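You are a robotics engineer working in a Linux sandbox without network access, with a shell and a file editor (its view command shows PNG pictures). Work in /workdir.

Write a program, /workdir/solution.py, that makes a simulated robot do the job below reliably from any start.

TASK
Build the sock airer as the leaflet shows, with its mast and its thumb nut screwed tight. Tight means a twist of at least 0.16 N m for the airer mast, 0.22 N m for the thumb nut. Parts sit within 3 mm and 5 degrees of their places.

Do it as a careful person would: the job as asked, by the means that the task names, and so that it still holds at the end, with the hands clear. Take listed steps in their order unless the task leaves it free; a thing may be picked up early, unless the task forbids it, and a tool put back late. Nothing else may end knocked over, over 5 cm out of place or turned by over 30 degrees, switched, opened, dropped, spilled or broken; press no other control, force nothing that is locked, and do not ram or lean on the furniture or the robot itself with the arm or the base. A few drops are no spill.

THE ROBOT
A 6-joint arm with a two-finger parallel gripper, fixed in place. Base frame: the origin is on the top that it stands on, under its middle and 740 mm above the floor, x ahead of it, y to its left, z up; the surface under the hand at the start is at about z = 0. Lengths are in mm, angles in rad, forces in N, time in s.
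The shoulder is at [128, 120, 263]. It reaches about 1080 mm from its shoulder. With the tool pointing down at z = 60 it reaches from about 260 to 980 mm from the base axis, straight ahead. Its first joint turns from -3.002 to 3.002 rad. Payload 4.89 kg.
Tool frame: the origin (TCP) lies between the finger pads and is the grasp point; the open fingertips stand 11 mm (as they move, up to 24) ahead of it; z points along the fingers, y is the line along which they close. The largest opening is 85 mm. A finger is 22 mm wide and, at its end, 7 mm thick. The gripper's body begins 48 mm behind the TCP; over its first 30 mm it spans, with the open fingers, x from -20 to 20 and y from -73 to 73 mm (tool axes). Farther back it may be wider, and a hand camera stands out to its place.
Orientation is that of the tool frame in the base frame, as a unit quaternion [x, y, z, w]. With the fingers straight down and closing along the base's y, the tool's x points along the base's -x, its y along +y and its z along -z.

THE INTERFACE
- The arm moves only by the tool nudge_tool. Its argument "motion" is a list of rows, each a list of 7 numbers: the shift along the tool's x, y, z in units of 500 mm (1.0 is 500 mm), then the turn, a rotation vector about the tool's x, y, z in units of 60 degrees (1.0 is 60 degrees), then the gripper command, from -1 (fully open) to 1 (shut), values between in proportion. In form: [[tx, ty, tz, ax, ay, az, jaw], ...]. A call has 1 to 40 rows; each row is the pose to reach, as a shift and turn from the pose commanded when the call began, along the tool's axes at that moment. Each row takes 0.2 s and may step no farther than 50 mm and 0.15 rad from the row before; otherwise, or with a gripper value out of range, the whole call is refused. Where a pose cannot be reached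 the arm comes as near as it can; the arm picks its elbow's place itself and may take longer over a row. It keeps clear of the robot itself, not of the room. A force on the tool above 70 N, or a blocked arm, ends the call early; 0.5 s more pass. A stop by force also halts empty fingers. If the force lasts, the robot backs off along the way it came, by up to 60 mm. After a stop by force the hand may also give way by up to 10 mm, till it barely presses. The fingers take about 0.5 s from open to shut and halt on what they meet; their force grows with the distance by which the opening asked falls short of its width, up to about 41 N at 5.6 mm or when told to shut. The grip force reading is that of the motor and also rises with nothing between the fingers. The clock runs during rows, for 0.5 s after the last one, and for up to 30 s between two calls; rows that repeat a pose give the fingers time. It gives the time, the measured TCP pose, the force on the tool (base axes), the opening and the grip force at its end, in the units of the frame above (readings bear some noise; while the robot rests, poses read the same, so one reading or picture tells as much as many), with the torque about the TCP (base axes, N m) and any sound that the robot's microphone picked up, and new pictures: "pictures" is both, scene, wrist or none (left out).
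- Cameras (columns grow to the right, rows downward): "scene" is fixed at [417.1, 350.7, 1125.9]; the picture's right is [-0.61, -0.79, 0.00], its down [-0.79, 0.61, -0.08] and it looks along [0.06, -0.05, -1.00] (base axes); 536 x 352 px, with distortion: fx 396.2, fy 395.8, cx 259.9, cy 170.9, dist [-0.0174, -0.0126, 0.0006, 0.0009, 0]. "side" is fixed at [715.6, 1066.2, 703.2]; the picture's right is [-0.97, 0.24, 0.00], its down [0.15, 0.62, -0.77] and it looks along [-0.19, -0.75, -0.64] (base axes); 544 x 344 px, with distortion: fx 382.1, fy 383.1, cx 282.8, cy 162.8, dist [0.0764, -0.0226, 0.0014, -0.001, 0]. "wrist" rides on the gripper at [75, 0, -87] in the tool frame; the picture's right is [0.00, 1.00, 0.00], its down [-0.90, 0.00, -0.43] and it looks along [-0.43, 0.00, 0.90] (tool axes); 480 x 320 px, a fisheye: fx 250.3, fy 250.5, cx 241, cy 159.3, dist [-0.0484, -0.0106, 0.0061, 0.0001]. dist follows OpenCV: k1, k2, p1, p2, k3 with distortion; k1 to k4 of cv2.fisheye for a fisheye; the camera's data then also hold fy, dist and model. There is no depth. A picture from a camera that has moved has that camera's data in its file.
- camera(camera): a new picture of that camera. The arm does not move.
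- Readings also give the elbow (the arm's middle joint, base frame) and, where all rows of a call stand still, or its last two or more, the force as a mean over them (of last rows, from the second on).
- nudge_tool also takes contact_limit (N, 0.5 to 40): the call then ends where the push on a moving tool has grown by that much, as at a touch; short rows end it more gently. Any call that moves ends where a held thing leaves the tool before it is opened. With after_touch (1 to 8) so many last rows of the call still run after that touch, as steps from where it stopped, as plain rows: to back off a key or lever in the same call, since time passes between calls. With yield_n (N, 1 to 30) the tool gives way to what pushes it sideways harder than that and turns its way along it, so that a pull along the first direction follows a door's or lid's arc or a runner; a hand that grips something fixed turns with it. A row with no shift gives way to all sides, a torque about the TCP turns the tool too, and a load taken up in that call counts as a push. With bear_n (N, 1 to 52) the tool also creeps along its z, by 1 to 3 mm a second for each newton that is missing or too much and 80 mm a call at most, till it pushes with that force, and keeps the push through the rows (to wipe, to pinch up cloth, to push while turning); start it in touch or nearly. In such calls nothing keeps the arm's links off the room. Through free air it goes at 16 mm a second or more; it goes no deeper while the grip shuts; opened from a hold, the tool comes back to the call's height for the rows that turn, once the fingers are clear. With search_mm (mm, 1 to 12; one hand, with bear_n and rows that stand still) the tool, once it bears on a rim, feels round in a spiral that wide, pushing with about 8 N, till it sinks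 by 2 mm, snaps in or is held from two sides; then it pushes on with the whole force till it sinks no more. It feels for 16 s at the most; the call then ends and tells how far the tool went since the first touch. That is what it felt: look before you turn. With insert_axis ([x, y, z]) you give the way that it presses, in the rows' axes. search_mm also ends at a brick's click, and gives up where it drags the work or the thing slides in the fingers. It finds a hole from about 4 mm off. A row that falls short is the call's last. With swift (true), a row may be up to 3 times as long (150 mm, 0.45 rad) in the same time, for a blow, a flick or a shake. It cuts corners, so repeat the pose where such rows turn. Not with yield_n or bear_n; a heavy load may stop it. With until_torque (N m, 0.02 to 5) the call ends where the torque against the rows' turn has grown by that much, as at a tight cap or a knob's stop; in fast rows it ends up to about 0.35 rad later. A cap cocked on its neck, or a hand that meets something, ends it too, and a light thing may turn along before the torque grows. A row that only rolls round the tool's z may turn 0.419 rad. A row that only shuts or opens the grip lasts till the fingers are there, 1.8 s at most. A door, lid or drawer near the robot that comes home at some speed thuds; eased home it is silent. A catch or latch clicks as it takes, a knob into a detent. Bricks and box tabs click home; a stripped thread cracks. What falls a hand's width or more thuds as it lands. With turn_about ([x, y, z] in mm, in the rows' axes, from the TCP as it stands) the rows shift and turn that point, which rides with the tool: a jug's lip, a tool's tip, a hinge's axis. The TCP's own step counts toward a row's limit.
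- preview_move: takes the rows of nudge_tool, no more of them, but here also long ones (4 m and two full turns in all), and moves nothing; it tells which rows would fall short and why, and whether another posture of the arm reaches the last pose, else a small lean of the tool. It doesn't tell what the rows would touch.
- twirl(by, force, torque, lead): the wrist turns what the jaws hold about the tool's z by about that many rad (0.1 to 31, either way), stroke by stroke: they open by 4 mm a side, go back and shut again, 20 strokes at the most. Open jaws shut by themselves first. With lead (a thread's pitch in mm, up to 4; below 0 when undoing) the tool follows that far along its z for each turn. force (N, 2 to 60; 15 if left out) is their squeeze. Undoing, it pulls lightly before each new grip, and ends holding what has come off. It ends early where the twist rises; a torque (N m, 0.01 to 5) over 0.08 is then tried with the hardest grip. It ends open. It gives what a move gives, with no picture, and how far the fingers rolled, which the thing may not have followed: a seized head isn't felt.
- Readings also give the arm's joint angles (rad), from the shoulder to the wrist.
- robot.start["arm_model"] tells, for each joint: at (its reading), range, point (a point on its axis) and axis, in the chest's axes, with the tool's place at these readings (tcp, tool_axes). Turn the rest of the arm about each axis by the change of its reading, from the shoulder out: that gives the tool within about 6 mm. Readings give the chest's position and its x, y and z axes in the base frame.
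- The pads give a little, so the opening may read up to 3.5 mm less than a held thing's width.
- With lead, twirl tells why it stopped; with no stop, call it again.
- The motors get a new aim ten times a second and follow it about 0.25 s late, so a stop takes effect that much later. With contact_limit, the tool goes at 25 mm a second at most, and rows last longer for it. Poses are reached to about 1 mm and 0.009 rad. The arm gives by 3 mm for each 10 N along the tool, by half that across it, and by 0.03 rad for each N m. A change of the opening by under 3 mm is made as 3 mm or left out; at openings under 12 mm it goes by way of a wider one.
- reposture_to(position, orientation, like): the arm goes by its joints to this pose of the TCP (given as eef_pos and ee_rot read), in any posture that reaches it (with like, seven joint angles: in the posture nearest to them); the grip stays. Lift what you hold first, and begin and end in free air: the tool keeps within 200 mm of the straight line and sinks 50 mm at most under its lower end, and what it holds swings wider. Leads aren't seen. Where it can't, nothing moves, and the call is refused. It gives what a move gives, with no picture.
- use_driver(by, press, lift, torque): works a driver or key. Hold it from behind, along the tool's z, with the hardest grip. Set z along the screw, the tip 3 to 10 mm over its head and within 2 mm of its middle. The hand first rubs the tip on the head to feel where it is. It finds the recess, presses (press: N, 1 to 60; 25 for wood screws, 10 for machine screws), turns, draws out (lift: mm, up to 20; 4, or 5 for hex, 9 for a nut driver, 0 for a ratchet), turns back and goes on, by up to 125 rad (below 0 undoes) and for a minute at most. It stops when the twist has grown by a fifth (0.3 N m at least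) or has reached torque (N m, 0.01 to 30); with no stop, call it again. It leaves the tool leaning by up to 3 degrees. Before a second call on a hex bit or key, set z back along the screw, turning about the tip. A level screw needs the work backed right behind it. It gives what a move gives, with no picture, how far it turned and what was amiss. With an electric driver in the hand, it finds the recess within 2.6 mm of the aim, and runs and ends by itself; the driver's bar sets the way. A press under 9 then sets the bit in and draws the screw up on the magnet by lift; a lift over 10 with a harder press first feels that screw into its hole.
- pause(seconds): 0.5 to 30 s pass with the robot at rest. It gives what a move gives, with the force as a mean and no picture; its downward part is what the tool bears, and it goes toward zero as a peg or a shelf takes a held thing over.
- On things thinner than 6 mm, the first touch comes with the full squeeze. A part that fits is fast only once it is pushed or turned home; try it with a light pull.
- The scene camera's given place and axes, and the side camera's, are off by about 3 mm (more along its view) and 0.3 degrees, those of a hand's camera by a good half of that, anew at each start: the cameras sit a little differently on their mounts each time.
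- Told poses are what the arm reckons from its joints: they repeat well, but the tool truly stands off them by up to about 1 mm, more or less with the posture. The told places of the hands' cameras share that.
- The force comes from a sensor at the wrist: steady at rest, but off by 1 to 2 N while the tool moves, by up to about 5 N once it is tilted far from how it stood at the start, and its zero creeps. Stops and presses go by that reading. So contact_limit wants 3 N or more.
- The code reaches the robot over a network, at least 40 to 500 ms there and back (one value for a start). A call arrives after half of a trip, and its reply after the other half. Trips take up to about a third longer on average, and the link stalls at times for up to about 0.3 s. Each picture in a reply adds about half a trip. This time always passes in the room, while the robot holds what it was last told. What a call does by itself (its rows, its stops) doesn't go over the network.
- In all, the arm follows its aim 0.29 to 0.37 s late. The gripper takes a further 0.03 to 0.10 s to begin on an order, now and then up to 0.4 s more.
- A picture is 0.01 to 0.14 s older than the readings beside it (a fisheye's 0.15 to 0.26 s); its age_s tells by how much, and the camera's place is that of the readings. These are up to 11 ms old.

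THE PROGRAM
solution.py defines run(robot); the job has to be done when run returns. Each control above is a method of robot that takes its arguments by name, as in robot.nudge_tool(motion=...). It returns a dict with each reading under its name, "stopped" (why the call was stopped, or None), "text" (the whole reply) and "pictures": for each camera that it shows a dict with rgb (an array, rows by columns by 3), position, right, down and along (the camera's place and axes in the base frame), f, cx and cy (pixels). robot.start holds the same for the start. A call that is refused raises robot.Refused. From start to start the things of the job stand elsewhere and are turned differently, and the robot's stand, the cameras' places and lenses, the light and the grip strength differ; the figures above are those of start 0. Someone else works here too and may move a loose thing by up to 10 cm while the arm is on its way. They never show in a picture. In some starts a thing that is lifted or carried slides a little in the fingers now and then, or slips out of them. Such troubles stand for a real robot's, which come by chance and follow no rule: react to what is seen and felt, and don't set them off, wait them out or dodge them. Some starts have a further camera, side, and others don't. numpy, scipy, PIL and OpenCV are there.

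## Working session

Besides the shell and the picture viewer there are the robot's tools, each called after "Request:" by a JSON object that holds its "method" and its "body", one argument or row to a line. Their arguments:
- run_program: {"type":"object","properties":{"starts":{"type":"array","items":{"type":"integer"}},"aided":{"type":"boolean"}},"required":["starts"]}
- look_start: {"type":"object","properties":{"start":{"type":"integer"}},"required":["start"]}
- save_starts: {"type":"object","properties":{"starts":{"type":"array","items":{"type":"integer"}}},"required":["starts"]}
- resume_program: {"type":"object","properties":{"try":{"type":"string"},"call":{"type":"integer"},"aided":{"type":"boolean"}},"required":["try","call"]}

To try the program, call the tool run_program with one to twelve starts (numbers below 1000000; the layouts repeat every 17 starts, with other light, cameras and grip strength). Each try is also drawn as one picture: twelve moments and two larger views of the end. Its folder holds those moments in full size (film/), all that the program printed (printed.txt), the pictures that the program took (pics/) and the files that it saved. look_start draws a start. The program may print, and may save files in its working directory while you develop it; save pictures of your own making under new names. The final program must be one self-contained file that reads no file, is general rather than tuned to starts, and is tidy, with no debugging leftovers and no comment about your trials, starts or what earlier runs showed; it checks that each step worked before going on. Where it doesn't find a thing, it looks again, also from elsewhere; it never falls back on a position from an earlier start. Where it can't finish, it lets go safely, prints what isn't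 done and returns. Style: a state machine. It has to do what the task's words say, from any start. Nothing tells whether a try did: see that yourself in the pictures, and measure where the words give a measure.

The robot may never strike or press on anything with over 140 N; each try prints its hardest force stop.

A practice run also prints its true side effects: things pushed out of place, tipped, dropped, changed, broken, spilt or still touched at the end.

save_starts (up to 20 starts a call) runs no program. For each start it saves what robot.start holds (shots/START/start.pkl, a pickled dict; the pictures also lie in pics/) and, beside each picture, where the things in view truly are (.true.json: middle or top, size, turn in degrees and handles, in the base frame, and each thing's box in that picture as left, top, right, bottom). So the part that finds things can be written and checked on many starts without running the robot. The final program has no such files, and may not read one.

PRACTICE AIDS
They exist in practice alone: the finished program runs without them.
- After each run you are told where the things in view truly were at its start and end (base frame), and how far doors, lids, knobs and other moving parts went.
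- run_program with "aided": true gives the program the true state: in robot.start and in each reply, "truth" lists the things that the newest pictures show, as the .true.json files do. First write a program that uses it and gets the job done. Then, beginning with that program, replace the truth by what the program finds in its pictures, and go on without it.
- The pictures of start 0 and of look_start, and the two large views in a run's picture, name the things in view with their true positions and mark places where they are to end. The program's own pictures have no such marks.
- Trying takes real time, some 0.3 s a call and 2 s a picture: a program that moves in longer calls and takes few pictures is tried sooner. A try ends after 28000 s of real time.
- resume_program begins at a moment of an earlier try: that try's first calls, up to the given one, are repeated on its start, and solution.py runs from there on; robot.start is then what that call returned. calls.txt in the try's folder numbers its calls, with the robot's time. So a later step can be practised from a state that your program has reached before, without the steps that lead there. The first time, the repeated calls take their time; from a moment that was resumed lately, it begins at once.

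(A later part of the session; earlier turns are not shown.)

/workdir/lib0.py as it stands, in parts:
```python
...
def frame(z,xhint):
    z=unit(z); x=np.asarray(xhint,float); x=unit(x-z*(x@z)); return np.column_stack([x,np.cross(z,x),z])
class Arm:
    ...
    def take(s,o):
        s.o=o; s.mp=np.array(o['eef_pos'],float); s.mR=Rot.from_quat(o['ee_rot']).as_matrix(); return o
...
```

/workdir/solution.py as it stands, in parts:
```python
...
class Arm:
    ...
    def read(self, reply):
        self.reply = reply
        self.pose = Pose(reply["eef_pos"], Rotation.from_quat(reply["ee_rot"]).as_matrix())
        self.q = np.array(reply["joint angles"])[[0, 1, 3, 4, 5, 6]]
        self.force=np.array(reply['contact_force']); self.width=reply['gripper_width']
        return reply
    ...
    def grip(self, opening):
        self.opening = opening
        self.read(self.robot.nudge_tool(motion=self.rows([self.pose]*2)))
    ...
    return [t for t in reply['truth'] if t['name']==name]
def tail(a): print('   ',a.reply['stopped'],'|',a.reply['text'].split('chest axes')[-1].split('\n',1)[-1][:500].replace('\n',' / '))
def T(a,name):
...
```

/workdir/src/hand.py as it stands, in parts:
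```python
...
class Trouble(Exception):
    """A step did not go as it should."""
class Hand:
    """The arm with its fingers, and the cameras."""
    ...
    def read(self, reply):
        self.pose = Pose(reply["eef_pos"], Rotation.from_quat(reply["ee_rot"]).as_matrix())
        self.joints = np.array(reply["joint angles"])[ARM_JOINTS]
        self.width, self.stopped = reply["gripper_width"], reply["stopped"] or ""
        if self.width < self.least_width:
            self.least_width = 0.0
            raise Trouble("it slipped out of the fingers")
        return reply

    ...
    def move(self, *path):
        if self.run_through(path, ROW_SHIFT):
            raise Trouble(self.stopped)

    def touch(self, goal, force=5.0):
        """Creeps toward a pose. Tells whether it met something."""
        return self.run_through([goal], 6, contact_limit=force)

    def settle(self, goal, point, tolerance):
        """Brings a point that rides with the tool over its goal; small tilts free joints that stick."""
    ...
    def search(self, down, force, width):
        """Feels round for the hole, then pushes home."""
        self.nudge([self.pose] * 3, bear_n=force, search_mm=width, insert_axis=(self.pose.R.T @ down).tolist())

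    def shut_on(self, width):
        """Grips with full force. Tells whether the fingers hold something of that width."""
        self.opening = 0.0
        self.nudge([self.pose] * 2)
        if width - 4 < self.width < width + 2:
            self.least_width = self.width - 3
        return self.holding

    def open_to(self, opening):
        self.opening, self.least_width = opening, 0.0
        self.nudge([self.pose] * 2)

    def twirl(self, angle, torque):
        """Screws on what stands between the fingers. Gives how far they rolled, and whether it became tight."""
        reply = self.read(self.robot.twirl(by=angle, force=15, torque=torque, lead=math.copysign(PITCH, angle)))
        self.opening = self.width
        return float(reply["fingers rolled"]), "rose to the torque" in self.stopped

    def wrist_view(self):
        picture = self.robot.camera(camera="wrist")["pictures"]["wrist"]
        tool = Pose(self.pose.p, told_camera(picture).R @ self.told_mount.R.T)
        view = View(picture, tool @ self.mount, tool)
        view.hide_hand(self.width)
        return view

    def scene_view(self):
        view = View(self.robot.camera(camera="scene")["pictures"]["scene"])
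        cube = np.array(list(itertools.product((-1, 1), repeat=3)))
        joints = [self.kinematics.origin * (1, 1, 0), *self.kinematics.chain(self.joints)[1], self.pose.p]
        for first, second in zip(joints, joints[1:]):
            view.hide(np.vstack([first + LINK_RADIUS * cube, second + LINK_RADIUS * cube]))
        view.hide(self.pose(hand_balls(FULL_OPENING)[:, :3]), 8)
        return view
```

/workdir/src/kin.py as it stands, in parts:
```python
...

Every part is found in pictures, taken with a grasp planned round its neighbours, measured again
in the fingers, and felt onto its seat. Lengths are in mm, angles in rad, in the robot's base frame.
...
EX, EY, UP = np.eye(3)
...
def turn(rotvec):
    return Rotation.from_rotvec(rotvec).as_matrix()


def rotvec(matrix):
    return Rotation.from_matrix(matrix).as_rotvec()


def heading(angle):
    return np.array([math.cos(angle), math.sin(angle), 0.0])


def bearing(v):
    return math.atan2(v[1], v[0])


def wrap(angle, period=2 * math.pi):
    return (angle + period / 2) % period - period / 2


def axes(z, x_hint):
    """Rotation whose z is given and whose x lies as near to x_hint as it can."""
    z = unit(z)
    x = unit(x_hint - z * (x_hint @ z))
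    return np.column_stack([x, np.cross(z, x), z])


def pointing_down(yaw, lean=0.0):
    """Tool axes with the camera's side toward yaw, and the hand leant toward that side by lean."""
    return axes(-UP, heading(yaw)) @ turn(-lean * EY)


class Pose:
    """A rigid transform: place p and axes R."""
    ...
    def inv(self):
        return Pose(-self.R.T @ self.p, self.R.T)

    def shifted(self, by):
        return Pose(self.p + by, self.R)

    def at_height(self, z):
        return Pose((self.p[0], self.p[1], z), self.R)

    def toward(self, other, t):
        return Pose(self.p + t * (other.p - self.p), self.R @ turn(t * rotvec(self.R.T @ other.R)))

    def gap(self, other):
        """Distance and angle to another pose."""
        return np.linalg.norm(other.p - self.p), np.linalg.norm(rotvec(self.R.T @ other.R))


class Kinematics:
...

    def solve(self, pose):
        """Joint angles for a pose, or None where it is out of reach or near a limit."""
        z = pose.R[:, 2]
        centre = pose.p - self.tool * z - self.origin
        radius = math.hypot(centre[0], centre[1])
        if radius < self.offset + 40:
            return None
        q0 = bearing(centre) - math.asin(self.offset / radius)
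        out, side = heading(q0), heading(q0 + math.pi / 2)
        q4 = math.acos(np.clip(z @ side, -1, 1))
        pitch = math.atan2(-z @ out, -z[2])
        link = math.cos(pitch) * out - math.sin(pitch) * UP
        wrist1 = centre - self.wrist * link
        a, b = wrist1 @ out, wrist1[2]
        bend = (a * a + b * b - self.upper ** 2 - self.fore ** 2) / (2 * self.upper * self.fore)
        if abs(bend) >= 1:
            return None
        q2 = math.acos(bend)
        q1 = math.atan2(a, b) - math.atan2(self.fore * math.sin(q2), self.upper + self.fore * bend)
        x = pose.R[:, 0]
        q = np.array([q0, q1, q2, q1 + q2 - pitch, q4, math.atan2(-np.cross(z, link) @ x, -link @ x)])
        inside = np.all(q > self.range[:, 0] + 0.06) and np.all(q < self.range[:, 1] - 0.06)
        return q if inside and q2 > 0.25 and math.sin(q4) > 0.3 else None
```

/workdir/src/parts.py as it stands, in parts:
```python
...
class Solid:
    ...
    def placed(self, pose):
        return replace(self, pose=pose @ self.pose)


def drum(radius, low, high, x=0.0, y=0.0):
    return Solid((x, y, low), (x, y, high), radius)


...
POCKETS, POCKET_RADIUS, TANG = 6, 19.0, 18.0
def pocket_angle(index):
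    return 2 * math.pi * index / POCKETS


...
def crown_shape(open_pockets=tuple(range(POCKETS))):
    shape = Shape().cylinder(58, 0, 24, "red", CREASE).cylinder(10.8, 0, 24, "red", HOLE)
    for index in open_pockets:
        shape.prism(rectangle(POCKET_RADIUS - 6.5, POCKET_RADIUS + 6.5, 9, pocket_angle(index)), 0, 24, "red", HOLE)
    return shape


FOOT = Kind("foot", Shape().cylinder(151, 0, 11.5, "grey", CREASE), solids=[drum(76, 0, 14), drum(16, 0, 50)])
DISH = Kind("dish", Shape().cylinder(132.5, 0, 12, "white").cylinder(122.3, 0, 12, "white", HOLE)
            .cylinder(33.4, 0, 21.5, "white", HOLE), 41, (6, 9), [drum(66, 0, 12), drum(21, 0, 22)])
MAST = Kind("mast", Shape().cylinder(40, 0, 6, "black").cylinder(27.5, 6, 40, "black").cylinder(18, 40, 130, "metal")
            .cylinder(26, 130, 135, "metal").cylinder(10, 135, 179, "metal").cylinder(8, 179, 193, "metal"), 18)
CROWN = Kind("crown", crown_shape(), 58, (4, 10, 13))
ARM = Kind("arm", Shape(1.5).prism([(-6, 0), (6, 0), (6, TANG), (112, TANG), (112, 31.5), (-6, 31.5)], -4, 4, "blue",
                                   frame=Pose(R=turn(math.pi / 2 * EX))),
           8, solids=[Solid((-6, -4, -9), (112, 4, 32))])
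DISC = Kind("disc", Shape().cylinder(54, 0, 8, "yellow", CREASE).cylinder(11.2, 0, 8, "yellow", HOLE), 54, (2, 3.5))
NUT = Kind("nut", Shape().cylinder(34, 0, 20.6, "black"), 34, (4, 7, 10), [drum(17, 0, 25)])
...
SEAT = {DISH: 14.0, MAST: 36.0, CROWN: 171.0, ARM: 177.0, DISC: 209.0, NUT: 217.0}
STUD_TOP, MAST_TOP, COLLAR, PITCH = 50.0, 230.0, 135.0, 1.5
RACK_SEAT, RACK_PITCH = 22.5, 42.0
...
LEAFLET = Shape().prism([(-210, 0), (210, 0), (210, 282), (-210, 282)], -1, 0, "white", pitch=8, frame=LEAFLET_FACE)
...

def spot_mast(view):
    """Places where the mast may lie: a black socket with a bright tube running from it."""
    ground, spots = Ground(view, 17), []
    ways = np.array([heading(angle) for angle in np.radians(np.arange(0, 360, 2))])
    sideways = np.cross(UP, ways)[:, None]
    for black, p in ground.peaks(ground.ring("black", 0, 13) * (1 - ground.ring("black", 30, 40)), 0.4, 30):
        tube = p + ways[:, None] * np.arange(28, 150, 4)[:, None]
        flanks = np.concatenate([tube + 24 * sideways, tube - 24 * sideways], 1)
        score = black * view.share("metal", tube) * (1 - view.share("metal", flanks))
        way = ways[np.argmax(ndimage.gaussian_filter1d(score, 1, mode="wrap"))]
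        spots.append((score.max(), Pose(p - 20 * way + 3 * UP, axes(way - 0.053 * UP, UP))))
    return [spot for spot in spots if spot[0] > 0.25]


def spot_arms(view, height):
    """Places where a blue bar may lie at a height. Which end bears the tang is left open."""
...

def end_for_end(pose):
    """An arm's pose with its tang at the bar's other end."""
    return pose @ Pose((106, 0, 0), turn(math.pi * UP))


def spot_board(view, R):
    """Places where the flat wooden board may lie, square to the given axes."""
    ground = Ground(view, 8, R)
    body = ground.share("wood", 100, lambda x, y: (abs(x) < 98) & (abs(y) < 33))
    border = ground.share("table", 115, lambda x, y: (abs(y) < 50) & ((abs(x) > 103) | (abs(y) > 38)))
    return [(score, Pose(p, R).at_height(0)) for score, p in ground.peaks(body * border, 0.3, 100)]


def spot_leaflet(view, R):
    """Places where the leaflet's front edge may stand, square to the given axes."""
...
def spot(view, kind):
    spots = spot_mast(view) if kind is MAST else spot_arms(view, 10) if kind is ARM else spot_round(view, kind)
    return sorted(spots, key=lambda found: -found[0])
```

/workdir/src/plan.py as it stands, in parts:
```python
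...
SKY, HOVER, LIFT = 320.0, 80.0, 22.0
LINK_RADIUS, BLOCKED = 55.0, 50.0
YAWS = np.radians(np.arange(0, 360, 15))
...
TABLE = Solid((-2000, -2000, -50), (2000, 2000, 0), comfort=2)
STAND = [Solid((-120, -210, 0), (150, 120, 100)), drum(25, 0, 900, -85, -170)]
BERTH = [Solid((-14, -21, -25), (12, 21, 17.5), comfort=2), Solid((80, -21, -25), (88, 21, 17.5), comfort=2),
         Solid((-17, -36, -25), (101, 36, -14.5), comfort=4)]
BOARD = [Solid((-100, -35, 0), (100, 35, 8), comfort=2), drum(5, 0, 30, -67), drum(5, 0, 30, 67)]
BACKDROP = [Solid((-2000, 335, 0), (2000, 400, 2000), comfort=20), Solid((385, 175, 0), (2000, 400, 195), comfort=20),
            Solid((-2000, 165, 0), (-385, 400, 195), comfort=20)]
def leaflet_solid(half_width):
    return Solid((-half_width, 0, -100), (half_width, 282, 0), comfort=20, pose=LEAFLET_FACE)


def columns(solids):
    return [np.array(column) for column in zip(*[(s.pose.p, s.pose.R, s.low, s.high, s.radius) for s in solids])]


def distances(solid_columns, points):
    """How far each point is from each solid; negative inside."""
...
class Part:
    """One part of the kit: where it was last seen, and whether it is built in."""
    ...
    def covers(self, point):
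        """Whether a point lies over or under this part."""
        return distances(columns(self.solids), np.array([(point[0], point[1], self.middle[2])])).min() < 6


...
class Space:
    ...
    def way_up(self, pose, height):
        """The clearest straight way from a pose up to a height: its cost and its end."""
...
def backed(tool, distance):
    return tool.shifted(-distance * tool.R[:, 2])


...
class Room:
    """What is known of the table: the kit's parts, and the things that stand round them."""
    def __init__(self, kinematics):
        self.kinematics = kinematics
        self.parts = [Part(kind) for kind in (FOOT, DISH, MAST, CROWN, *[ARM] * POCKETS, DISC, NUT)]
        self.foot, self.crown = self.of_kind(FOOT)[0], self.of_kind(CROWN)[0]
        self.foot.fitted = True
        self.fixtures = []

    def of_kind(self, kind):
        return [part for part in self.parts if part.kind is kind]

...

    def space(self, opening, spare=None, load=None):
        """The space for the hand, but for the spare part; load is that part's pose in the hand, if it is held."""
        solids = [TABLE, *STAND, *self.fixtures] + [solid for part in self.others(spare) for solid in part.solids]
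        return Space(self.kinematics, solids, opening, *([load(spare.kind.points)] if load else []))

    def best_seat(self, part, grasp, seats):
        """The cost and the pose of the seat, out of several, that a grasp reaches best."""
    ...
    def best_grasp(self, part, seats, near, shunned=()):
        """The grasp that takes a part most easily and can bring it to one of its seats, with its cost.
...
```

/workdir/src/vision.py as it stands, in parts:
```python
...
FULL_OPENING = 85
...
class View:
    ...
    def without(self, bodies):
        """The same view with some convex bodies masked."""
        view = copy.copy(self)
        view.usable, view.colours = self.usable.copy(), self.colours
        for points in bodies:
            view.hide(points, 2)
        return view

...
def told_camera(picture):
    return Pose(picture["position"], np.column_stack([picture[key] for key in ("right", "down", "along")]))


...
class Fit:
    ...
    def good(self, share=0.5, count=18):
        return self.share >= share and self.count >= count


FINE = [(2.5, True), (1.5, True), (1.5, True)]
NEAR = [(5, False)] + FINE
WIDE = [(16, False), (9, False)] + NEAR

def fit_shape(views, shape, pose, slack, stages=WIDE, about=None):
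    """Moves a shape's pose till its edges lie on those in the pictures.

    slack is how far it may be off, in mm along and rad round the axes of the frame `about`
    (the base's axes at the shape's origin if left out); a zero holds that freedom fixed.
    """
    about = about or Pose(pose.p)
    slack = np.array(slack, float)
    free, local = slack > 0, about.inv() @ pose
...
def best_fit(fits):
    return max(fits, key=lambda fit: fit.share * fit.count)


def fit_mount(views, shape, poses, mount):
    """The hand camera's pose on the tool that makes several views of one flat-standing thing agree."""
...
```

View /workdir/v/a.png

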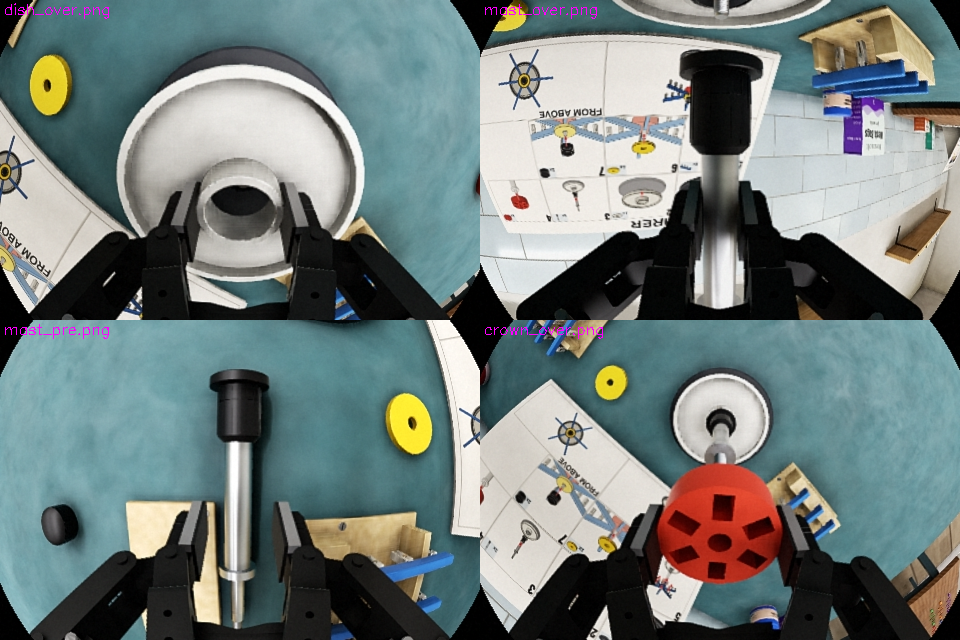

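```bash
cd /workdir; cat > src/job.py <<'EOF'


# ---------------------------------------------------------------- the job

@dataclass
class Fitting:
    """How a part goes on: heights of its origin when set down and of the rim that it has to pass,
    the force and width with which it is felt in, and how far the hand stands back to see past it."""
    height: float
    rim: float
    force: float
    width: float
    peek: float = 0.0


@dataclass
class Thread:
    """How a part is screwed on: the TCP's height over its origin, and the twist to give it, in N m."""
    hold: float
    opening: float
    torque: float


FITTINGS = {DISH: Fitting(SEAT[DISH], STUD_TOP, 6, 3, 35), MAST: Fitting(42, STUD_TOP, 8, 4),
            CROWN: Fitting(SEAT[CROWN], MAST_TOP, 6, 3), ARM: Fitting(SEAT[ARM], SEAT[ARM] + TANG, 4, 2, 15),
            DISC: Fitting(SEAT[DISC], MAST_TOP, 5, 3), NUT: Fitting(223, MAST_TOP, 6, 3)}
THREADS = {MAST: Thread(144, 40, 0.24), NUT: Thread(28, 48, 0.3)}
AWKWARD, PATIENCE = 4.0, 9


class State(Enum):
    SURVEY, CALIBRATE, CHOOSE, SEEK, GRASP, SET_ASIDE, AIM, INSERT, RELEASE, CHECK, SCREW, RECOVER, GIVE_UP, DONE = range(14)


class Missing(Trouble):
    """A part is not where it was."""

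    def __init__(self, part):
        super().__init__(f"the {part.kind.name} is not where it was")
        self.part = part


class Job:
    """The state machine. Each state is the method of its name and gives the next state."""

    def __init__(self, robot):
        self.robot, self.hand = robot, Hand(robot)
        self.room = Room(self.hand.kinematics)
        self.part, self.missing = self.room.foot, None
        self.grip, self.seat, self.aside = None, None, False
        self.shunned, self.moved_aside, self.refuted = [], set(), []

    def run(self):
        state = State.SURVEY
        while state is not State.DONE:
            try:
                state = getattr(self, state.name.lower())()
            except (Trouble, self.robot.Refused) as trouble:
                print(f"{state.name.lower()}, {self.part.kind.name}: {trouble}")
                self.part.troubles += 1
                self.missing = trouble.part if isinstance(trouble, Missing) else self.missing
                state = (State.DONE if state is State.GIVE_UP else
                         State.RECOVER if self.part.troubles < PATIENCE else State.GIVE_UP)

    # ------------------------------------------------------------ moving and looking

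    def space(self, opening=None):
        if self.hand.holding:
            return self.room.space(self.part.kind.width, self.part, self.grip.pose.inv())
        return self.room.space(opening or self.hand.opening)

    def go(self, goal, opening=None):
        """Takes the hand to a pose by a clear way."""
        route = self.space(opening).route(self.hand.pose, goal)
        if route is None:
            raise Trouble("there is no clear way")
        if opening and not self.hand.holding:
            self.hand.opening = opening
        self.hand.move(*route)

    def rise(self):
        self.hand.move(self.space().way_up(self.hand.pose, SKY)[1])

    def over(self, point, height, lean=0.0, yaws=YAWS):
        """The easiest pose that points the hand at a place from a height."""
        space, poses = self.space(), [pointing_down(yaw, lean) for yaw in yaws]
        poses = [Pose(point - R[:, 2] * (height - point[2]) / -R[2, 2], R) for R in poses]
        return min(poses, key=lambda pose: space.cost(pose, 3) + 0.1 * pose.gap(self.hand.pose)[1])

    def lookouts(self):
        """Poses high over the work, on the line from the robot to where the scene camera looks."""
        camera, origin = told_camera(self.robot.start["pictures"]["scene"]), self.hand.kinematics.origin
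        way = bearing(camera.p - camera.R[:, 2] * camera.p[2] / camera.R[2, 2] - origin)
        return [Pose(origin + reach * heading(way), pointing_down(way + side * math.pi / 2)).at_height(SKY)
                for reach, side in ((430, 1), (430, -1), (720, -1), (720, 1))]

    def unhidden(self, view, part):
        """A view without the load, and without what stands higher than a part."""
        bodies = [other.pose(other.kind.points) for other in self.room.others(part)
                  if other.pose.p[2] > part.pose.p[2] + 9 and not (self.hand.holding and other is self.part)]
        if self.hand.holding and part is not self.part:
            bodies.append((self.hand.pose @ self.grip.pose.inv())(self.part.kind.points))
        return view.without(bodies)

    def sightings(self, views, part, spotter=None):
        """Where some views suggest that a part lies, the likeliest first, leaving out what is accounted for."""
        fixed, others = columns(STAND + self.room.backdrop), self.room.others(part)
        found = [(score - np.linalg.norm(pose.p - view.camera.p) / 3000, Part(part.kind, pose))
                 for view in views for score, pose in (spotter or spot)(view, part.kind)]
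        return [seen.pose for _, seen in sorted(found, key=lambda pair: -pair[0])
                if distances(fixed, seen.middle[None]).min() > 0
                and not any(other.covers(seen.middle) for other in others if not other.pose.p[2] > 100)]

    def recognise(self, part, view):
        """Measures a loose part in a close view, where it was or wherever else that view shows it."""
        clear = self.unhidden(view, part)
        fit = fit_loose(clear, part.kind, part.pose)
        if not fit.good():
            fits = [fit_loose(clear, part.kind, guess) for guess in self.sightings([view], part)[:3]]
            fit = best_fit([fit] + fits)
        if not fit.good():
            raise Missing(part)
        shift, part.pose = fit.pose.gap(part.pose)[0], fit.pose
        return shift

    def measure_airer(self, view):
        foot = self.room.foot
        fit = fit_shape([self.unhidden(view, foot)], FOOT.shape, foot.pose, (15, 15, 0, 0, 0, 0))
        if not fit.good(0.45):
            raise Missing(foot)
        self.room.move_airer(fit.pose.p)

    def measure_crown(self, view):
        crown = self.room.crown
        shape = crown_shape(tuple(self.room.open_pockets()))
        fit = fit_shape([self.unhidden(view, crown)], shape, crown.pose, (3, 3, 0.5, 0.03, 0.03, 0.15), WIDE[1:],
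                        crown.pose.shifted(12 * UP))
        if not fit.good(0.4):
            raise Trouble("the crown is not seen on the mast")
        self.room.move_crown(fit.pose)

    def measure_load(self, view):
        fit = fit_held(view, self.part.kind, view.tool @ self.grip.pose.inv())
        if not fit.good(0.4):
            raise Trouble("it is not seen in the fingers")
        self.grip = replace(self.grip, pose=fit.pose.inv() @ view.tool)

    # ------------------------------------------------------------ where parts go

    def seats(self, part):
        """The poses that a part may be set down in, each with a cost."""
        axis = self.room.foot.pose.at_height(FITTINGS[part.kind].height).p
        if part.kind is ARM:
            return self.room.pocket_seats()
        if part.kind is CROWN:
            blind = self.hand.kinematics.swivel(axis)
            return [(0, Pose(axis, turn((blind + pocket_angle(i + 0.5)) * UP))) for i in range(POCKETS)]
        return [(0, Pose(axis, turn(yaw * UP))) for yaw in YAWS]

    def plan_grasp(self):
        """Picks the grasp, and decides whether the part has to be laid down elsewhere first."""
        part, room, near = self.part, self.room, self.hand.pose
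        cost, grasp = (BLOCKED, None) if self.aside else room.best_grasp(part, self.seats(part), near, self.shunned)
        if cost > AWKWARD and part.kind is not ARM and (self.aside or part not in self.moved_aside):
            other_cost, other = room.best_grasp(part, room.resting_places(part), near, self.shunned)
            if other_cost < cost - 2:
                self.aside, grasp = True, other
        if grasp is None:
            raise Trouble("there is no room to take it")
        self.grip = grasp
        return part.pose @ grasp.pose

    def height_over_seat(self):
        return (self.hand.pose @ self.grip.pose.inv()).p[2] - self.seat.p[2]

    # ------------------------------------------------------------ the states

    def survey(self):
        """Finds the kit and what stands round it."""
        hand, room, origin = self.hand, self.room, self.hand.kinematics.origin
        hand.move(Pose(origin + 430 * heading(bearing(hand.pose.p - origin)), hand.pose.R).at_height(SKY))
        views = [hand.scene_view()]
        for lookout in self.lookouts():
            self.go(lookout, FULL_OPENING)
            views.append(hand.wrist_view())
        views.append(hand.scene_view())
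        for part in room.parts:
            part.pose = None
        for part in sorted(room.parts, key=lambda part: (part.kind is not ARM, part.kind is NUT)):
            found = self.sightings(views, part, spot_racked if part.kind is ARM else spot)
            if found:
                part.pose = found[0]
            elif part.kind in (ARM, FOOT):
                raise Trouble(f"no {part.kind.name} was found")
            if part is room.of_kind(ARM)[-1]:
                room.furnish(views)
        return State.CALIBRATE

    def calibrate(self):
        """Finds how the hand's camera sits, from views of the foot from several sides."""
        foot, views, poses = self.room.foot, [], []
        ahead = self.hand.kinematics.swivel(foot.pose.p)
        for yaw, lean, height in ((1.0, 0, 130), (2.1, -0.3, 200), (3.1, 0.35, 120), (4.2, -0.2, 100), (5.3, 0, 180)):
            pose = self.over(foot.pose.p, height, lean, [ahead + yaw])
            self.go(pose if self.space().cost(pose, 2) < 2 else self.over(foot.pose.p, height + 30), FULL_OPENING)
            view = self.hand.wrist_view()
            self.measure_airer(view)
            views.append(view)
            poses.append(foot.pose)
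        if max(pose.gap(foot.pose)[0] for pose in poses) > 10:
            raise Trouble("the foot has moved")
        self.hand.mount = fit_mount(views, FOOT.shape, poses, self.hand.mount)
        self.room.calibrated = True
        return State.CHOOSE

    def choose(self):
        """Takes up the next part in the leaflet's order."""
        room = self.room
        loose = [part for part in room.parts if not part.fitted]
        if not loose:
            self.rise()
            return State.DONE
        self.part, self.aside, self.shunned, self.refuted = loose[0], False, [], []
        if self.part.kind is ARM:
            self.part = min((part for part in loose if part.kind is ARM),
                            key=lambda part: np.linalg.norm(part.middle - room.foot.pose.p))
            for later in loose:
                if len(room.open_pockets()) == POCKETS and later.kind is not ARM and later.pose is not None \
                        and later not in self.moved_aside and room.cost_under_arms(later) > AWKWARD:
                    self.part, self.aside = later, True
        self.missing = self.part if self.part.pose is None else None
        return State.SEEK if self.missing else State.GRASP

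    def seek(self):
        """Looks for a missing part, from one lookout after another."""
        part, hand = self.missing, self.hand
        if part.pose is not None:
            self.refuted.append(part.middle)
        lookouts = self.lookouts()
        for index in hand.random.permutation(len(lookouts)):
            self.go(lookouts[index], FULL_OPENING)
            views = [hand.scene_view()] + ([] if hand.holding else [hand.wrist_view()])
            for pose in self.sightings(views, part):
                middle = Part(part.kind, pose).middle
                if sum(np.linalg.norm(middle - old) < 20 for old in self.refuted) < 2:
                    if part is self.room.foot:
                        self.room.move_airer(pose.p)
                    part.pose, self.missing = pose, None
                    return self.resume()
        raise Trouble(f"the {part.kind.name} is nowhere to be seen")

    def grasp(self):
        """Takes the part, looking at it from above and again between the open fingers."""
        hand, part = self.hand, self.part
        for _ in range(4):
            self.go(backed(self.plan_grasp(), HOVER), self.grip.opening)
            if self.recognise(part, hand.wrist_view()) < 25:
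                break
        tool = self.plan_grasp()
        self.go(backed(tool, HOVER), self.grip.opening)
        blocked = hand.touch(backed(tool, 4))
        if self.recognise(part, hand.wrist_view()) > 4:
            raise Trouble("it has moved")
        if blocked or hand.touch(part.pose @ self.grip.pose) or not hand.shut_on(part.kind.width):
            self.shunned.append(self.grip)
            raise Trouble("the fingers did not get round it")
        lifted = hand.pose.shifted(LIFT * UP)
        hand.move(lifted, backed(lifted, HOVER - LIFT))
        return State.SET_ASIDE if self.aside else State.AIM

    def set_aside(self):
        """Lays the part down where it is easy to take."""
        hand, part = self.hand, self.part
        self.measure_load(hand.wrist_view())
        self.seat = self.room.best_seat(part, self.grip, self.room.resting_places(part))[1]
        if self.seat is None:
            raise Trouble("there is no room to lay it down")
        tool = self.seat @ self.grip.pose
        self.go(tool.shifted(HOVER * UP))
        hand.touch(tool.shifted(-2 * UP), 4)
        if self.height_over_seat() > 3:
            raise Trouble("something is in the way")
        hand.open_to(self.grip.opening)
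        part.pose = self.seat
        self.moved_aside.add(part)
        hand.move(backed(hand.pose, HOVER))
        return State.CHOOSE

    def aim(self):
        """Brings the part over the airer, and measures both in one picture."""
        part, fitting = self.part, FITTINGS[self.part.kind]
        seat = self.room.best_seat(part, self.grip, self.seats(part))[1]
        if seat is None:
            raise Trouble("its seat cannot be reached")
        hover = seat.at_height(fitting.rim + 25) @ self.grip.pose
        upright = Pose(hover.p, turn(shortest_turn(hover.R[:, 2], -UP)) @ hover.R)
        self.go(hover.toward(upright, 0.6) @ Pose(-fitting.peek * EX))
        view = self.hand.wrist_view()
        self.measure_load(view)
        self.measure_airer(view)
        if part.kind is ARM:
            self.measure_crown(view)
        self.seat = self.room.best_seat(part, self.grip, [(cost + option.gap(seat)[1], option)
                                                          for cost, option in self.seats(part)])[1]
        return State.INSERT

    def insert(self):
        """Lowers the part onto its seat, feeling for the way where it lands on a rim."""
        hand, fitting = self.hand, FITTINGS[self.part.kind]
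        home, lead, up = self.seat @ self.grip.pose, self.grip.pose.inv().p, self.seat.R[:, 2]
        over_rim = home.shifted((fitting.rim - fitting.height + 2) * up)
        self.go(over_rim.shifted(20 * UP))
        for _ in range(3 if self.part.kind is ARM else 1):
            hand.settle(over_rim, lead, 0.25 if self.part.kind is ARM else 0.5)
            landed = hand.touch(home.shifted(-4 * up), 4)
            if self.height_over_seat() < fitting.rim - fitting.height - 3:
                break
            if self.part.kind is ARM:
                hand.move(hand.pose.shifted(2 * up))
        if not landed:
            raise Trouble("it met no seat")
        for _ in range(3):
            before = self.height_over_seat()
            if before < 1.5:
                break
            hand.search(-up, fitting.force, fitting.width)
            if self.height_over_seat() > before - 1.5:
                break
        if self.height_over_seat() > 2:
            raise Trouble(f"it stays {self.height_over_seat():.0f} mm over its seat")
        return State.RELEASE

    def release(self):
        hand, part = self.hand, self.part
        hand.open_to(self.grip.opening)
        self.room.build_in(part, self.seat)
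        hand.move(backed(hand.pose, 50))
        return State.CHECK

    def check(self):
        """Sees that the part sits where it was put."""
        part, view = self.part, self.hand.wrist_view()
        fit = fit_shape([self.unhidden(view, part)], part.kind.shape, part.pose,
                        (3, 3, 3, 0.05, 0.05, 0.1 * (part.kind in (CROWN, ARM))), WIDE[1:])
        print("check", part.kind.name, round(fit.share, 2), fit.count, (fit.pose.p - part.pose.p).round(1), fit.pose.gap(part.pose)[1].round(3))
        if part.kind is CROWN:
            self.measure_crown(view)
        return State.SCREW if part.kind in THREADS else State.CHOOSE

    def screw(self):
        """Turns the mast or the nut from above till it is tight."""
        hand, part, thread = self.hand, self.part, THREADS[self.part.kind]
        self.go(self.over(self.room.foot.pose.p, MAST_TOP + 60), thread.opening)
        self.measure_airer(hand.wrist_view())
        tool = Pose(self.room.foot.pose.p, hand.pose.R).at_height(part.pose.p[2] + thread.hold)
        hand.move(tool.at_height(hand.pose.p[2]))
        if hand.touch(tool):
            raise Trouble("the fingers did not get round it")
        hand.settle(tool, np.zeros(3), 0.4)
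        turned = 0.0
        for _ in range(3):
            rolled, tight = hand.twirl(31, thread.torque)
            turned += rolled
            print("twirl", rolled, hand.stopped, hand.pose.p)
            if tight:
                break
        else:
            raise Trouble("it does not become tight")
        part.pose = part.pose.at_height(SEAT[part.kind])
        hand.open_to(thread.opening)
        hand.move(hand.pose.at_height(MAST_TOP + 60))
        return State.CHOOSE

    def recover(self):
        """Gets the hand clear after a trouble."""
        hand = self.hand
        if not hand.holding:
            hand.open_to(max(hand.opening, self.grip.opening if self.grip else FULL_OPENING))
        self.hand.move(self.space().way_up(hand.pose, min(hand.pose.p[2] + HOVER, SKY))[1])
        return State.SEEK if self.missing else self.resume()

    def resume(self):
        """The state that carries the work on."""
        if self.part is self.room.foot:
            return State.CALIBRATE if self.room.fixtures and self.part.pose else State.SURVEY
        if self.hand.holding:
            return State.SET_ASIDE if self.aside else State.AIM
        if self.part.fitted:
            return State.SCREW if self.part.kind in THREADS else State.CHOOSE
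        return State.GRASP

    def give_up(self):
        print("not done:", ", ".join(part.kind.name for part in self.room.parts if not part.fitted))
        if self.hand.holding:
            self.set_aside()
        self.rise()
        return State.DONE


def run(robot):
    Job(robot).run()
EOF
python3 - <<'EOF'
p=open('src/plan.py').read()
p=p.replace('''        self.fixtures = []

''','''        self.frame, self.backdrop, self.fixtures = None, [], []

    def furnish(self, views):
        """Lays out the table from the racked arms, whose tangs point to its front, and from some views of it."""
        arms = self.of_kind(ARM)
        middle = np.mean([arm.middle for arm in arms], 0) * (1, 1, 0)
        for arm in arms:
            arm.pose = arm.pose if arm.pose.R[:, 0] @ (middle - self.kinematics.origin) > 0 else end_for_end(arm.pose)
        self.frame = Pose(middle, axes(UP, -sum(arm.pose.R[:, 1] for arm in arms)))
        self.backdrop = [solid.placed(self.frame) for solid in BACKDROP]
        self.fixtures = [solid.placed(arm.pose) for arm in arms for solid in BERTH]
        boards = [(score, pose) for view in views for score, pose in spot_board(view, self.frame.R)
                  if self.frame.inv()(pose.p)[1] < -90]
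        if boards:
            self.fixtures += [solid.placed(max(boards, key=lambda spot: spot[0])[1]) for solid in BOARD]
        leaflets = [(score, pose, view) for view in views for score, pose in spot_leaflet(view, self.frame.R)
                    if score > 0.75 and np.linalg.norm(self.frame.inv()(pose.p) - 100 * EY) < 150]
        if leaflets:
            _, pose, view = max(leaflets, key=lambda spot: spot[0])
            pose = fit_shape([view], LEAFLET, pose, (20, 10, 0, 0, 0, 0.08), NEAR).pose
            self.backdrop.append(leaflet_solid(215).placed(pose))
        else:
            self.backdrop.append(leaflet_solid(280).placed(self.frame @ Pose(80 * EY)))

''')
p=p.replace("[TABLE, *STAND, *self.fixtures]","[TABLE, *STAND, *self.backdrop, *self.fixtures]")
p=p.replace('''    def space(self, opening, spare''','''    def build_in(self, part, pose):
        part.pose, part.fitted = pose, True
        if part.kind is ARM:
            part.pocket = min(range(POCKETS), key=lambda index: self.pocket(index).gap(pose)[0])

    def move_airer(self, place):
        shift = (place - self.foot.pose.p) * (1, 1, 0)
        for part in self.parts:
            if part.fitted:
                part.pose = part.pose.shifted(shift)

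    def move_crown(self, pose):
        self.crown.pose = pose
        for arm in self.of_kind(ARM):
            if arm.fitted:
                arm.pose = self.pocket(arm.pocket)

    def pocket(self, index):
        """An arm's pose in one of the crown's pockets."""
        return self.crown.pose @ Pose(R=turn(pocket_angle(index) * UP)) @ Pose((POCKET_RADIUS, 0, CROWN.height - TANG))

    def open_pockets(self):
        return sorted(set(range(POCKETS)) - {arm.pocket for arm in self.of_kind(ARM) if arm.fitted})

    def pocket_seats(self):
        """The open pockets with their costs: one that balances the crown comes first, then one near the wrist's stop."""
        free, blind = self.open_pockets(), self.kinematics.swivel(self.crown.pose.p) + math.pi
        return [(2 * ((index + POCKETS // 2) % POCKETS in free)
                 + abs(wrap(bearing(self.pocket(index).R[:, 0]) - blind)) / 2, self.pocket(index)) for index in free]

    def resting_places(self, part):
        """Poses for a part on the clearest stretch of the table that is within easy reach, each with a cost."""
        x, y = np.meshgrid(np.arange(-260, 261, 20), np.arange(-340, -99, 20))
        places = self.frame(np.column_stack([x.ravel(), y.ravel(), np.full(x.size, 10)]))
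        solids = STAND + self.backdrop + self.fixtures + [drum(150, 0, 300).placed(self.foot.pose)]
        clear = distances(columns(solids + [s for other in self.others(part) for s in other.solids]), places).min(0)
        reach = np.linalg.norm((places - self.kinematics.origin)[:, :2], axis=1)
        place = places[np.argmax(np.minimum(clear, 150) - np.maximum(abs(reach - 540) - 130, 0))] * (1, 1, 0)
        if part.kind is not MAST:
            return [(0, Pose(place, turn(yaw * UP))) for yaw in YAWS]
        ways = [heading(bearing(place - self.kinematics.origin) + side * math.pi / 2) for side in (-1, 1)]
        return [(0, lying_mast(place - 80 * way, way)) for way in ways]

    def cost_under_arms(self, part):
        """What it would cost to take a part once all arms are in."""
        wheel = [solid.placed(self.pocket(index)) for index in range(POCKETS) for solid in ARM.solids]
        room = copy.copy(self)
        room.fixtures = self.fixtures + wheel
        return room.best_grasp(part, self.resting_places(part), Pose(R=pointing_down(0)))[0]

    def space(self, opening, spare''')
open('src/plan.py','w').write(p)
k=open('src/kin.py').read()
k=k.replace('''def pointing_down(''','''def shortest_turn(start, end):
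    """The rotation vector that takes one unit vector to another."""
    axis = np.cross(start, end)
    return axis * math.atan2(np.linalg.norm(axis), start @ end) / (np.linalg.norm(axis) + 1e-12)


def pointing_down(''')
k=k.replace('''    def solve(self, pose):
        """Joint angles for a pose, or None where it is out of reach or near a limit."""
        z = pose.R[:, 2]
        centre = pose.p - self.tool * z - self.origin
        radius = math.hypot(centre[0], centre[1])
        if radius < self.offset + 40:
            return None
        q0 = bearing(centre) - math.asin(self.offset / radius)
''','''    def swivel(self, point):
        """The first joint's angle with the wrist over a point: the one yaw that the camera's side cannot face."""
        x, y, _ = point - self.origin
        return math.atan2(y, x) - math.asin(self.offset / max(math.hypot(x, y), self.offset))

    def solve(self, pose):
        """Joint angles for a pose, or None where it is out of reach or near a limit."""
        z = pose.R[:, 2]
        centre = pose.p - self.tool * z - self.origin
        if math.hypot(centre[0], centre[1]) < self.offset + 40:
            return None
        q0 = self.swivel(centre + self.origin)
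''')
open('src/kin.py','w').write(k)
p=open('src/parts.py').read()
p=p.replace('''        spots.append((score.max(), Pose(p - 20 * way + 3 * UP, axes(way - 0.053 * UP, UP))))''','''        spots.append((score.max(), lying_mast(p - 20 * way, way)))''')
p=p.replace('''def spot_mast(view):''','''def lying_mast(socket, way):
    """The mast's pose when it lies on its flange and its collar."""
    return Pose(socket, axes(way - 0.053 * UP, UP)).at_height(20)


def spot_mast(view):''')
p=p.replace('''def end_for_end(pose):''','''def spot_racked(view, _kind):
    return spot_arms(view, RACK_SEAT + 27)


def end_for_end(pose):''')
p+='''

def fit_loose(view, kind, guess):
    """Measures a part that lies about, near a guessed pose."""
    middle = guess @ Pose(kind.points.mean(0))
    if kind is MAST:
        fit = fit_shape([view], kind.shape, guess, (5, 20, 20, 0.15, 0.08, 0), about=middle)
        return replace(fit, pose=Pose(fit.pose.p, axes(fit.pose.R[:, 2], UP)))
    if kind is ARM:
        return fit_shape([view], kind.shape, guess, (8, 8, 1, 0.005, 0.01, 0.05), about=middle)
    if kind is CROWN:
        rough = fit_shape([view], kind.shape, guess, (20, 20, 5, 0.05, 0.05, 0), WIDE[:3], middle).pose
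        return best_fit([fit_shape([view], kind.shape, rough @ Pose(R=turn(yaw * UP)), (3, 3, 3, 0.05, 0.05, 0.2),
                                   FINE + FINE[1:]) for yaw in np.radians(np.arange(-24, 30, 12))])
    return fit_shape([view], kind.shape, guess, (20, 20, 5, 0.05, 0.05, 0), about=middle)


def fit_held(view, kind, guess):
    """Measures a part in the fingers, where it may have slid or swung round the line that they close along."""
    up = guess.R[:, 2] if kind is not MAST else np.cross(guess.R[:, 2], view.tool.R[:, 1])
    about = Pose(view.tool((0, 0, 15)), axes(up, np.cross(view.tool.R[:, 1], up)))
    return fit_shape([view], kind.shape, guess, (4, 0.5, 4, 0.004, 0.05, 0.05 if kind is CROWN else 0.004),
                     WIDE[1:], about)
'''
open('src/parts.py','w').write(p)
EOF
cat > src/debug.py <<'EOF'


# ================= debug wrapper (dev only)
import pickle, time, traceback
np.set_printoptions(suppress=True, linewidth=200, precision=2)
LOG = []
def _true(truth, part):
    c = [t for t in truth or [] if t['name'].endswith(part.kind.name)]
    if not c or part.pose is None: return None
    lo, hi = part.kind.shape.edges[:, 0].min(0), part.kind.shape.edges[:, 0].max(0)
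    mid = part.pose({'mast': (0, 0, 97), 'arm': (53, 0, 11), 'nut': (0, 0, 12.5), 'foot': (0, 0, 25)}.get(part.kind.name, (lo + hi) / 2))
    t = min(c, key=lambda t: np.linalg.norm(mid - t['centre']))
    return '%s tilt %s' % ((mid - t['centre']).round(1), t['tilt'])
class Spy:
    def __init__(s, robot): s.r, s.start, s.Refused, s.n, s.truth, s.last = robot, robot.start, robot.Refused, 0, robot.start.get('truth'), None
    def __getattr__(s, name):
        def call(**kw):
            o = getattr(s.r, name)(**kw); s.n += 1; s.last = o
            if name == 'camera': s.truth = o.get('truth')
            s.trace.append((s.n, name, {k: v for k, v in kw.items() if k != 'motion'}, {k: v for k, v in o.items() if k in ('time', 'eef_pos', 'contact_force', 'torque', 'gripper_width', 'stopped')}, o['text'].split('chest axes')[-1].split('\n', 1)[-1][:300] if 'chest axes' in o['text'] else ''))
            return o
        return call
    trace = []
def run(robot):
    spy = Spy(robot); job = Job(spy); g = globals(); now = ['']; t0 = time.time()
    out = open('log.txt', 'w')
    def say(*a): print(*a, file=out, flush=True)
    fs = g['fit_shape']
    def fit_shape_(views, shape, pose, slack, stages=WIDE, about=None):
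        f = fs(views, shape, pose, slack, stages, about)
        if LOG: LOG[-1]['fits'].append((getattr(shape, 'tag', 'crown'), pose.p, pose.R, f.pose.p, f.pose.R, f.share, f.count))
        say('      fit', getattr(shape, 'tag', 'crown'), '%.2f %d' % (f.share, f.count), 'moved', f.pose.p - pose.p, np.degrees(rotvec(f.pose.R @ pose.R.T)).round(1), 'at', f.pose.p.round(1))
        return f
    for k in (FOOT, DISH, MAST, ARM, DISC, NUT): k.shape.tag = k.name
    LEAFLET.tag = 'leaflet'; g['fit_shape'] = fit_shape_
    for name in ('wrist_view', 'scene_view'):
        def viewer(f=getattr(job.hand, name), name=name):
            v = f(); pic = dict(v.lens); pic['rgb'] = cv2.imencode('.png', pic['rgb'])[1]
            LOG.append(dict(pic=pic, cam=(v.camera.p, v.camera.R), tool=v.tool and (v.tool.p, v.tool.R), width=job.hand.width, state=now[0], part=job.part.kind.name, truth=spy.truth, fits=[], call=spy.n, usable=cv2.imencode('.png', v.usable.astype(np.uint8))[1],
                            parts=[(p.kind.name, p.fitted, p.pose and (p.pose.p, p.pose.R)) for p in job.room.parts], grip=job.grip and (job.grip.pose.p, job.grip.pose.R)))
            say('    view', len(LOG) - 1, name, 'call', spy.n, 'tcp', job.hand.pose.p); return v
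        setattr(job.hand, name, viewer)
    for st in State:
        if st is State.DONE: continue
        def state(f=getattr(job, st.name.lower()), st=st):
            now[0] = st.name; say(st.name, job.part.kind.name, 'call', spy.n, 't %.0f' % (time.time() - t0)); n0 = len(spy.trace)
            try: return f()
            except Exception as e:
                say('  TROUBLE', repr(e))
                if not isinstance(e, Trouble): say(traceback.format_exc())
                raise
            finally:
                for n, name, kw, o, tail in spy.trace[n0:]:
                    if name != 'camera' and (o.get('stopped') or 'sound' in tail or 'search_mm' in kw): say('    #%d' % n, name, o['eef_pos'], 'F', o['contact_force'], 'w', o['gripper_width'], '|', tail.replace('\n', ' / ')[:170])
                if st is State.SURVEY:
                    for p in job.room.parts: say('   ', p.kind.name, p.pose and p.pose.p.round())
                    say('    fixtures', len(job.room.fixtures), [job.room.frame.inv()(s.pose.p).round() for s in job.room.fixtures[18:19] + job.room.backdrop[-1:]] if job.room.frame else '')
                if st is State.CALIBRATE: d = job.hand.told_mount.inv() @ job.hand.mount; say('    mount', d.p, rotvec(d.R) * 1000)
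                if st is State.GRASP and job.grip: say('    grip', job.grip.pose.p, job.grip.pose.R[:, 2], 'open', job.grip.opening, 'cost %.1f' % job.grip.cost, 'w', job.hand.width, 'aside', job.aside)
                if st in (State.AIM,) and job.grip: say('    grip', job.grip.pose.p, job.grip.pose.R[:, 2], 'seat', job.seat and job.seat.p)
                if st in (State.INSERT,): say('    over seat %.1f' % job.height_over_seat(), 'miss', ((job.hand.pose @ job.grip.pose.inv()).p - job.seat.p)[:2])
                if spy.truth and st in (State.CHECK, State.SCREW): say('    vs truth', _true(spy.truth, job.part), 'foot', _true(spy.truth, job.room.foot))
        setattr(job, st.name.lower(), state)
    try: job.run()
    finally:
        pickle.dump((LOG, spy.trace), open('log.pkl', 'wb')); print('calls', spy.n, 'views', len(LOG), 'real %.0f s' % (time.time() - t0))
EOF
cat > build.sh <<'EOF'
#!/bin/bash
cd /workdir
cat src/kin.py src/vision.py src/parts.py src/plan.py src/hand.py src/job.py > solution.py
[ "$1" = debug ] && cat src/debug.py >> solution.py
python3 -c "import solution" && wc -l solution.py
EOF
chmod +x build.sh; ./build.sh debug
```

```text
1533 solution.py
```

Request:
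{"method": "run_program", "body": {
  "starts": [2],
  "aided": true
}}

```text
start 2: the program ran to its end; ended at 992 s after 360 calls; force stops 0; side effects: none; picture: runs/024_start2/film.png
truly, at the start (base frame, mm): airer foot middle [681.0, 213.0, 25.0], turned 77.0 degrees; drip dish middle [439.0, 309.0, 11.0], turned -110.0 degrees; slotted crown middle [713.0, 552.0, 12.0], turned -4.0 degrees; airer arm middle [879.0, 361.0, 34.0], turned -45.0 degrees; airer arm middle [849.0, 332.0, 34.0], turned -45.0 degrees; airer arm middle [820.0, 302.0, 34.0], turned -45.0 degrees; airer arm middle [511.0, -6.0, 34.0], turned -45.0 degrees; airer arm middle [482.0, -36.0, 34.0], turned -45.0 degrees; airer arm middle [452.0, -66.0, 34.0], turned -45.0 degrees; locking disc middle [618.0, 44.0, 4.0], turned -134.0 degrees; airer mast middle [457.0, 98.0, 15.0], turned -136.0 degrees; thumb nut middle [337.0, 205.0, 13.0], turned -46.0 degrees; wool rinse flask cap middle [512.0, -330.0, 177.0], turned -133.0 degrees; wool rinse flask middle [512.0, -330.0, 93.0], turned -133.0 degrees; washing line carton middle [419.0, -424.0, 40.0], turned -133.0 degrees; sock airer leaflet middle [807.0, 3.0, 133.0], turned -134.0 degrees
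truly, at the end (base frame, mm): airer foot middle [678.0, 211.0, 25.0], turned 75.0 degrees; drip dish middle [677.0, 211.0, 25.0], turned -113.0 degrees; slotted crown middle [678.0, 211.0, 183.0], turned 46.0 degrees; airer arm middle [627.0, 159.0, 189.0], turned -135.0 degrees; airer arm middle [748.0, 192.0, 189.0], turned -15.0 degrees; airer arm middle [608.0, 228.0, 189.0], turned 166.0 degrees; airer arm middle [728.0, 263.0, 189.0], turned 46.0 degrees; airer arm middle [658.0, 280.0, 189.0], turned 106.0 degrees; airer arm middle [697.0, 141.0, 189.0], turned -75.0 degrees; locking disc middle [678.0, 210.0, 213.0], turned -169.0 degrees; airer mast middle [678.0, 211.0, 133.0], turned 13.0 degrees; thumb nut middle [678.0, 211.0, 230.0], turned -68.0 degrees; sock airer leaflet middle [807.0, 3.0, 133.0], turned -134.0 degrees
check dish 1.0 239 [-0.3  0.4  0.4] 0.006
check mast 0.87 195 [-0.2 -0.6 -0.8] 0.009
twirl 16.581  [680.3 212.5 184. ]
twirl 10.507 the twist at the wrist rose to the torque asked for [680.2 212.8 181.8]
check crown 0.94 269 [-0.4 -0.3  0.8] 0.006
grasp, arm: it has moved
check arm 0.49 75 [-2.9  1.5 -4.7] 0.086
grasp, arm: it has moved
grasp, arm: it has moved
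check arm 0.75 116 [ 2.2 -0.7 -1.4] 0.01
grasp, arm: it has moved
check arm 0.75 116 [-3.4 -3.9  1.3] 0.073
check arm 0.77 119 [ 0.1 -0.9 -1.5] 0.072
grasp, arm: it has moved
grasp, arm: it has moved
check arm 0.75 115 [ 0.4  0.5 -0.2] 0.058
check arm 0.88 136 [ 0.8 -2.8 -3.5] 0.044
check disc 0.82 116 [-0.6  0.8  1.3] 0.003
insert, nut: it stays 3 mm over its seat
insert, nut: it stays 3 mm over its seat
insert, nut: it stays 2 mm over its seat
check nut 0.97 69 [-0.3  0.2  1.5] 0.023
twirl 17.977  [677.4 211.  247.5]
twirl 15.708  [677.6 210.4 244.3]
twirl 3.979 the twist at the wrist rose to the torque asked for [677.6 210.7 244.4]
calls 360 views 72 real 1127 s
```

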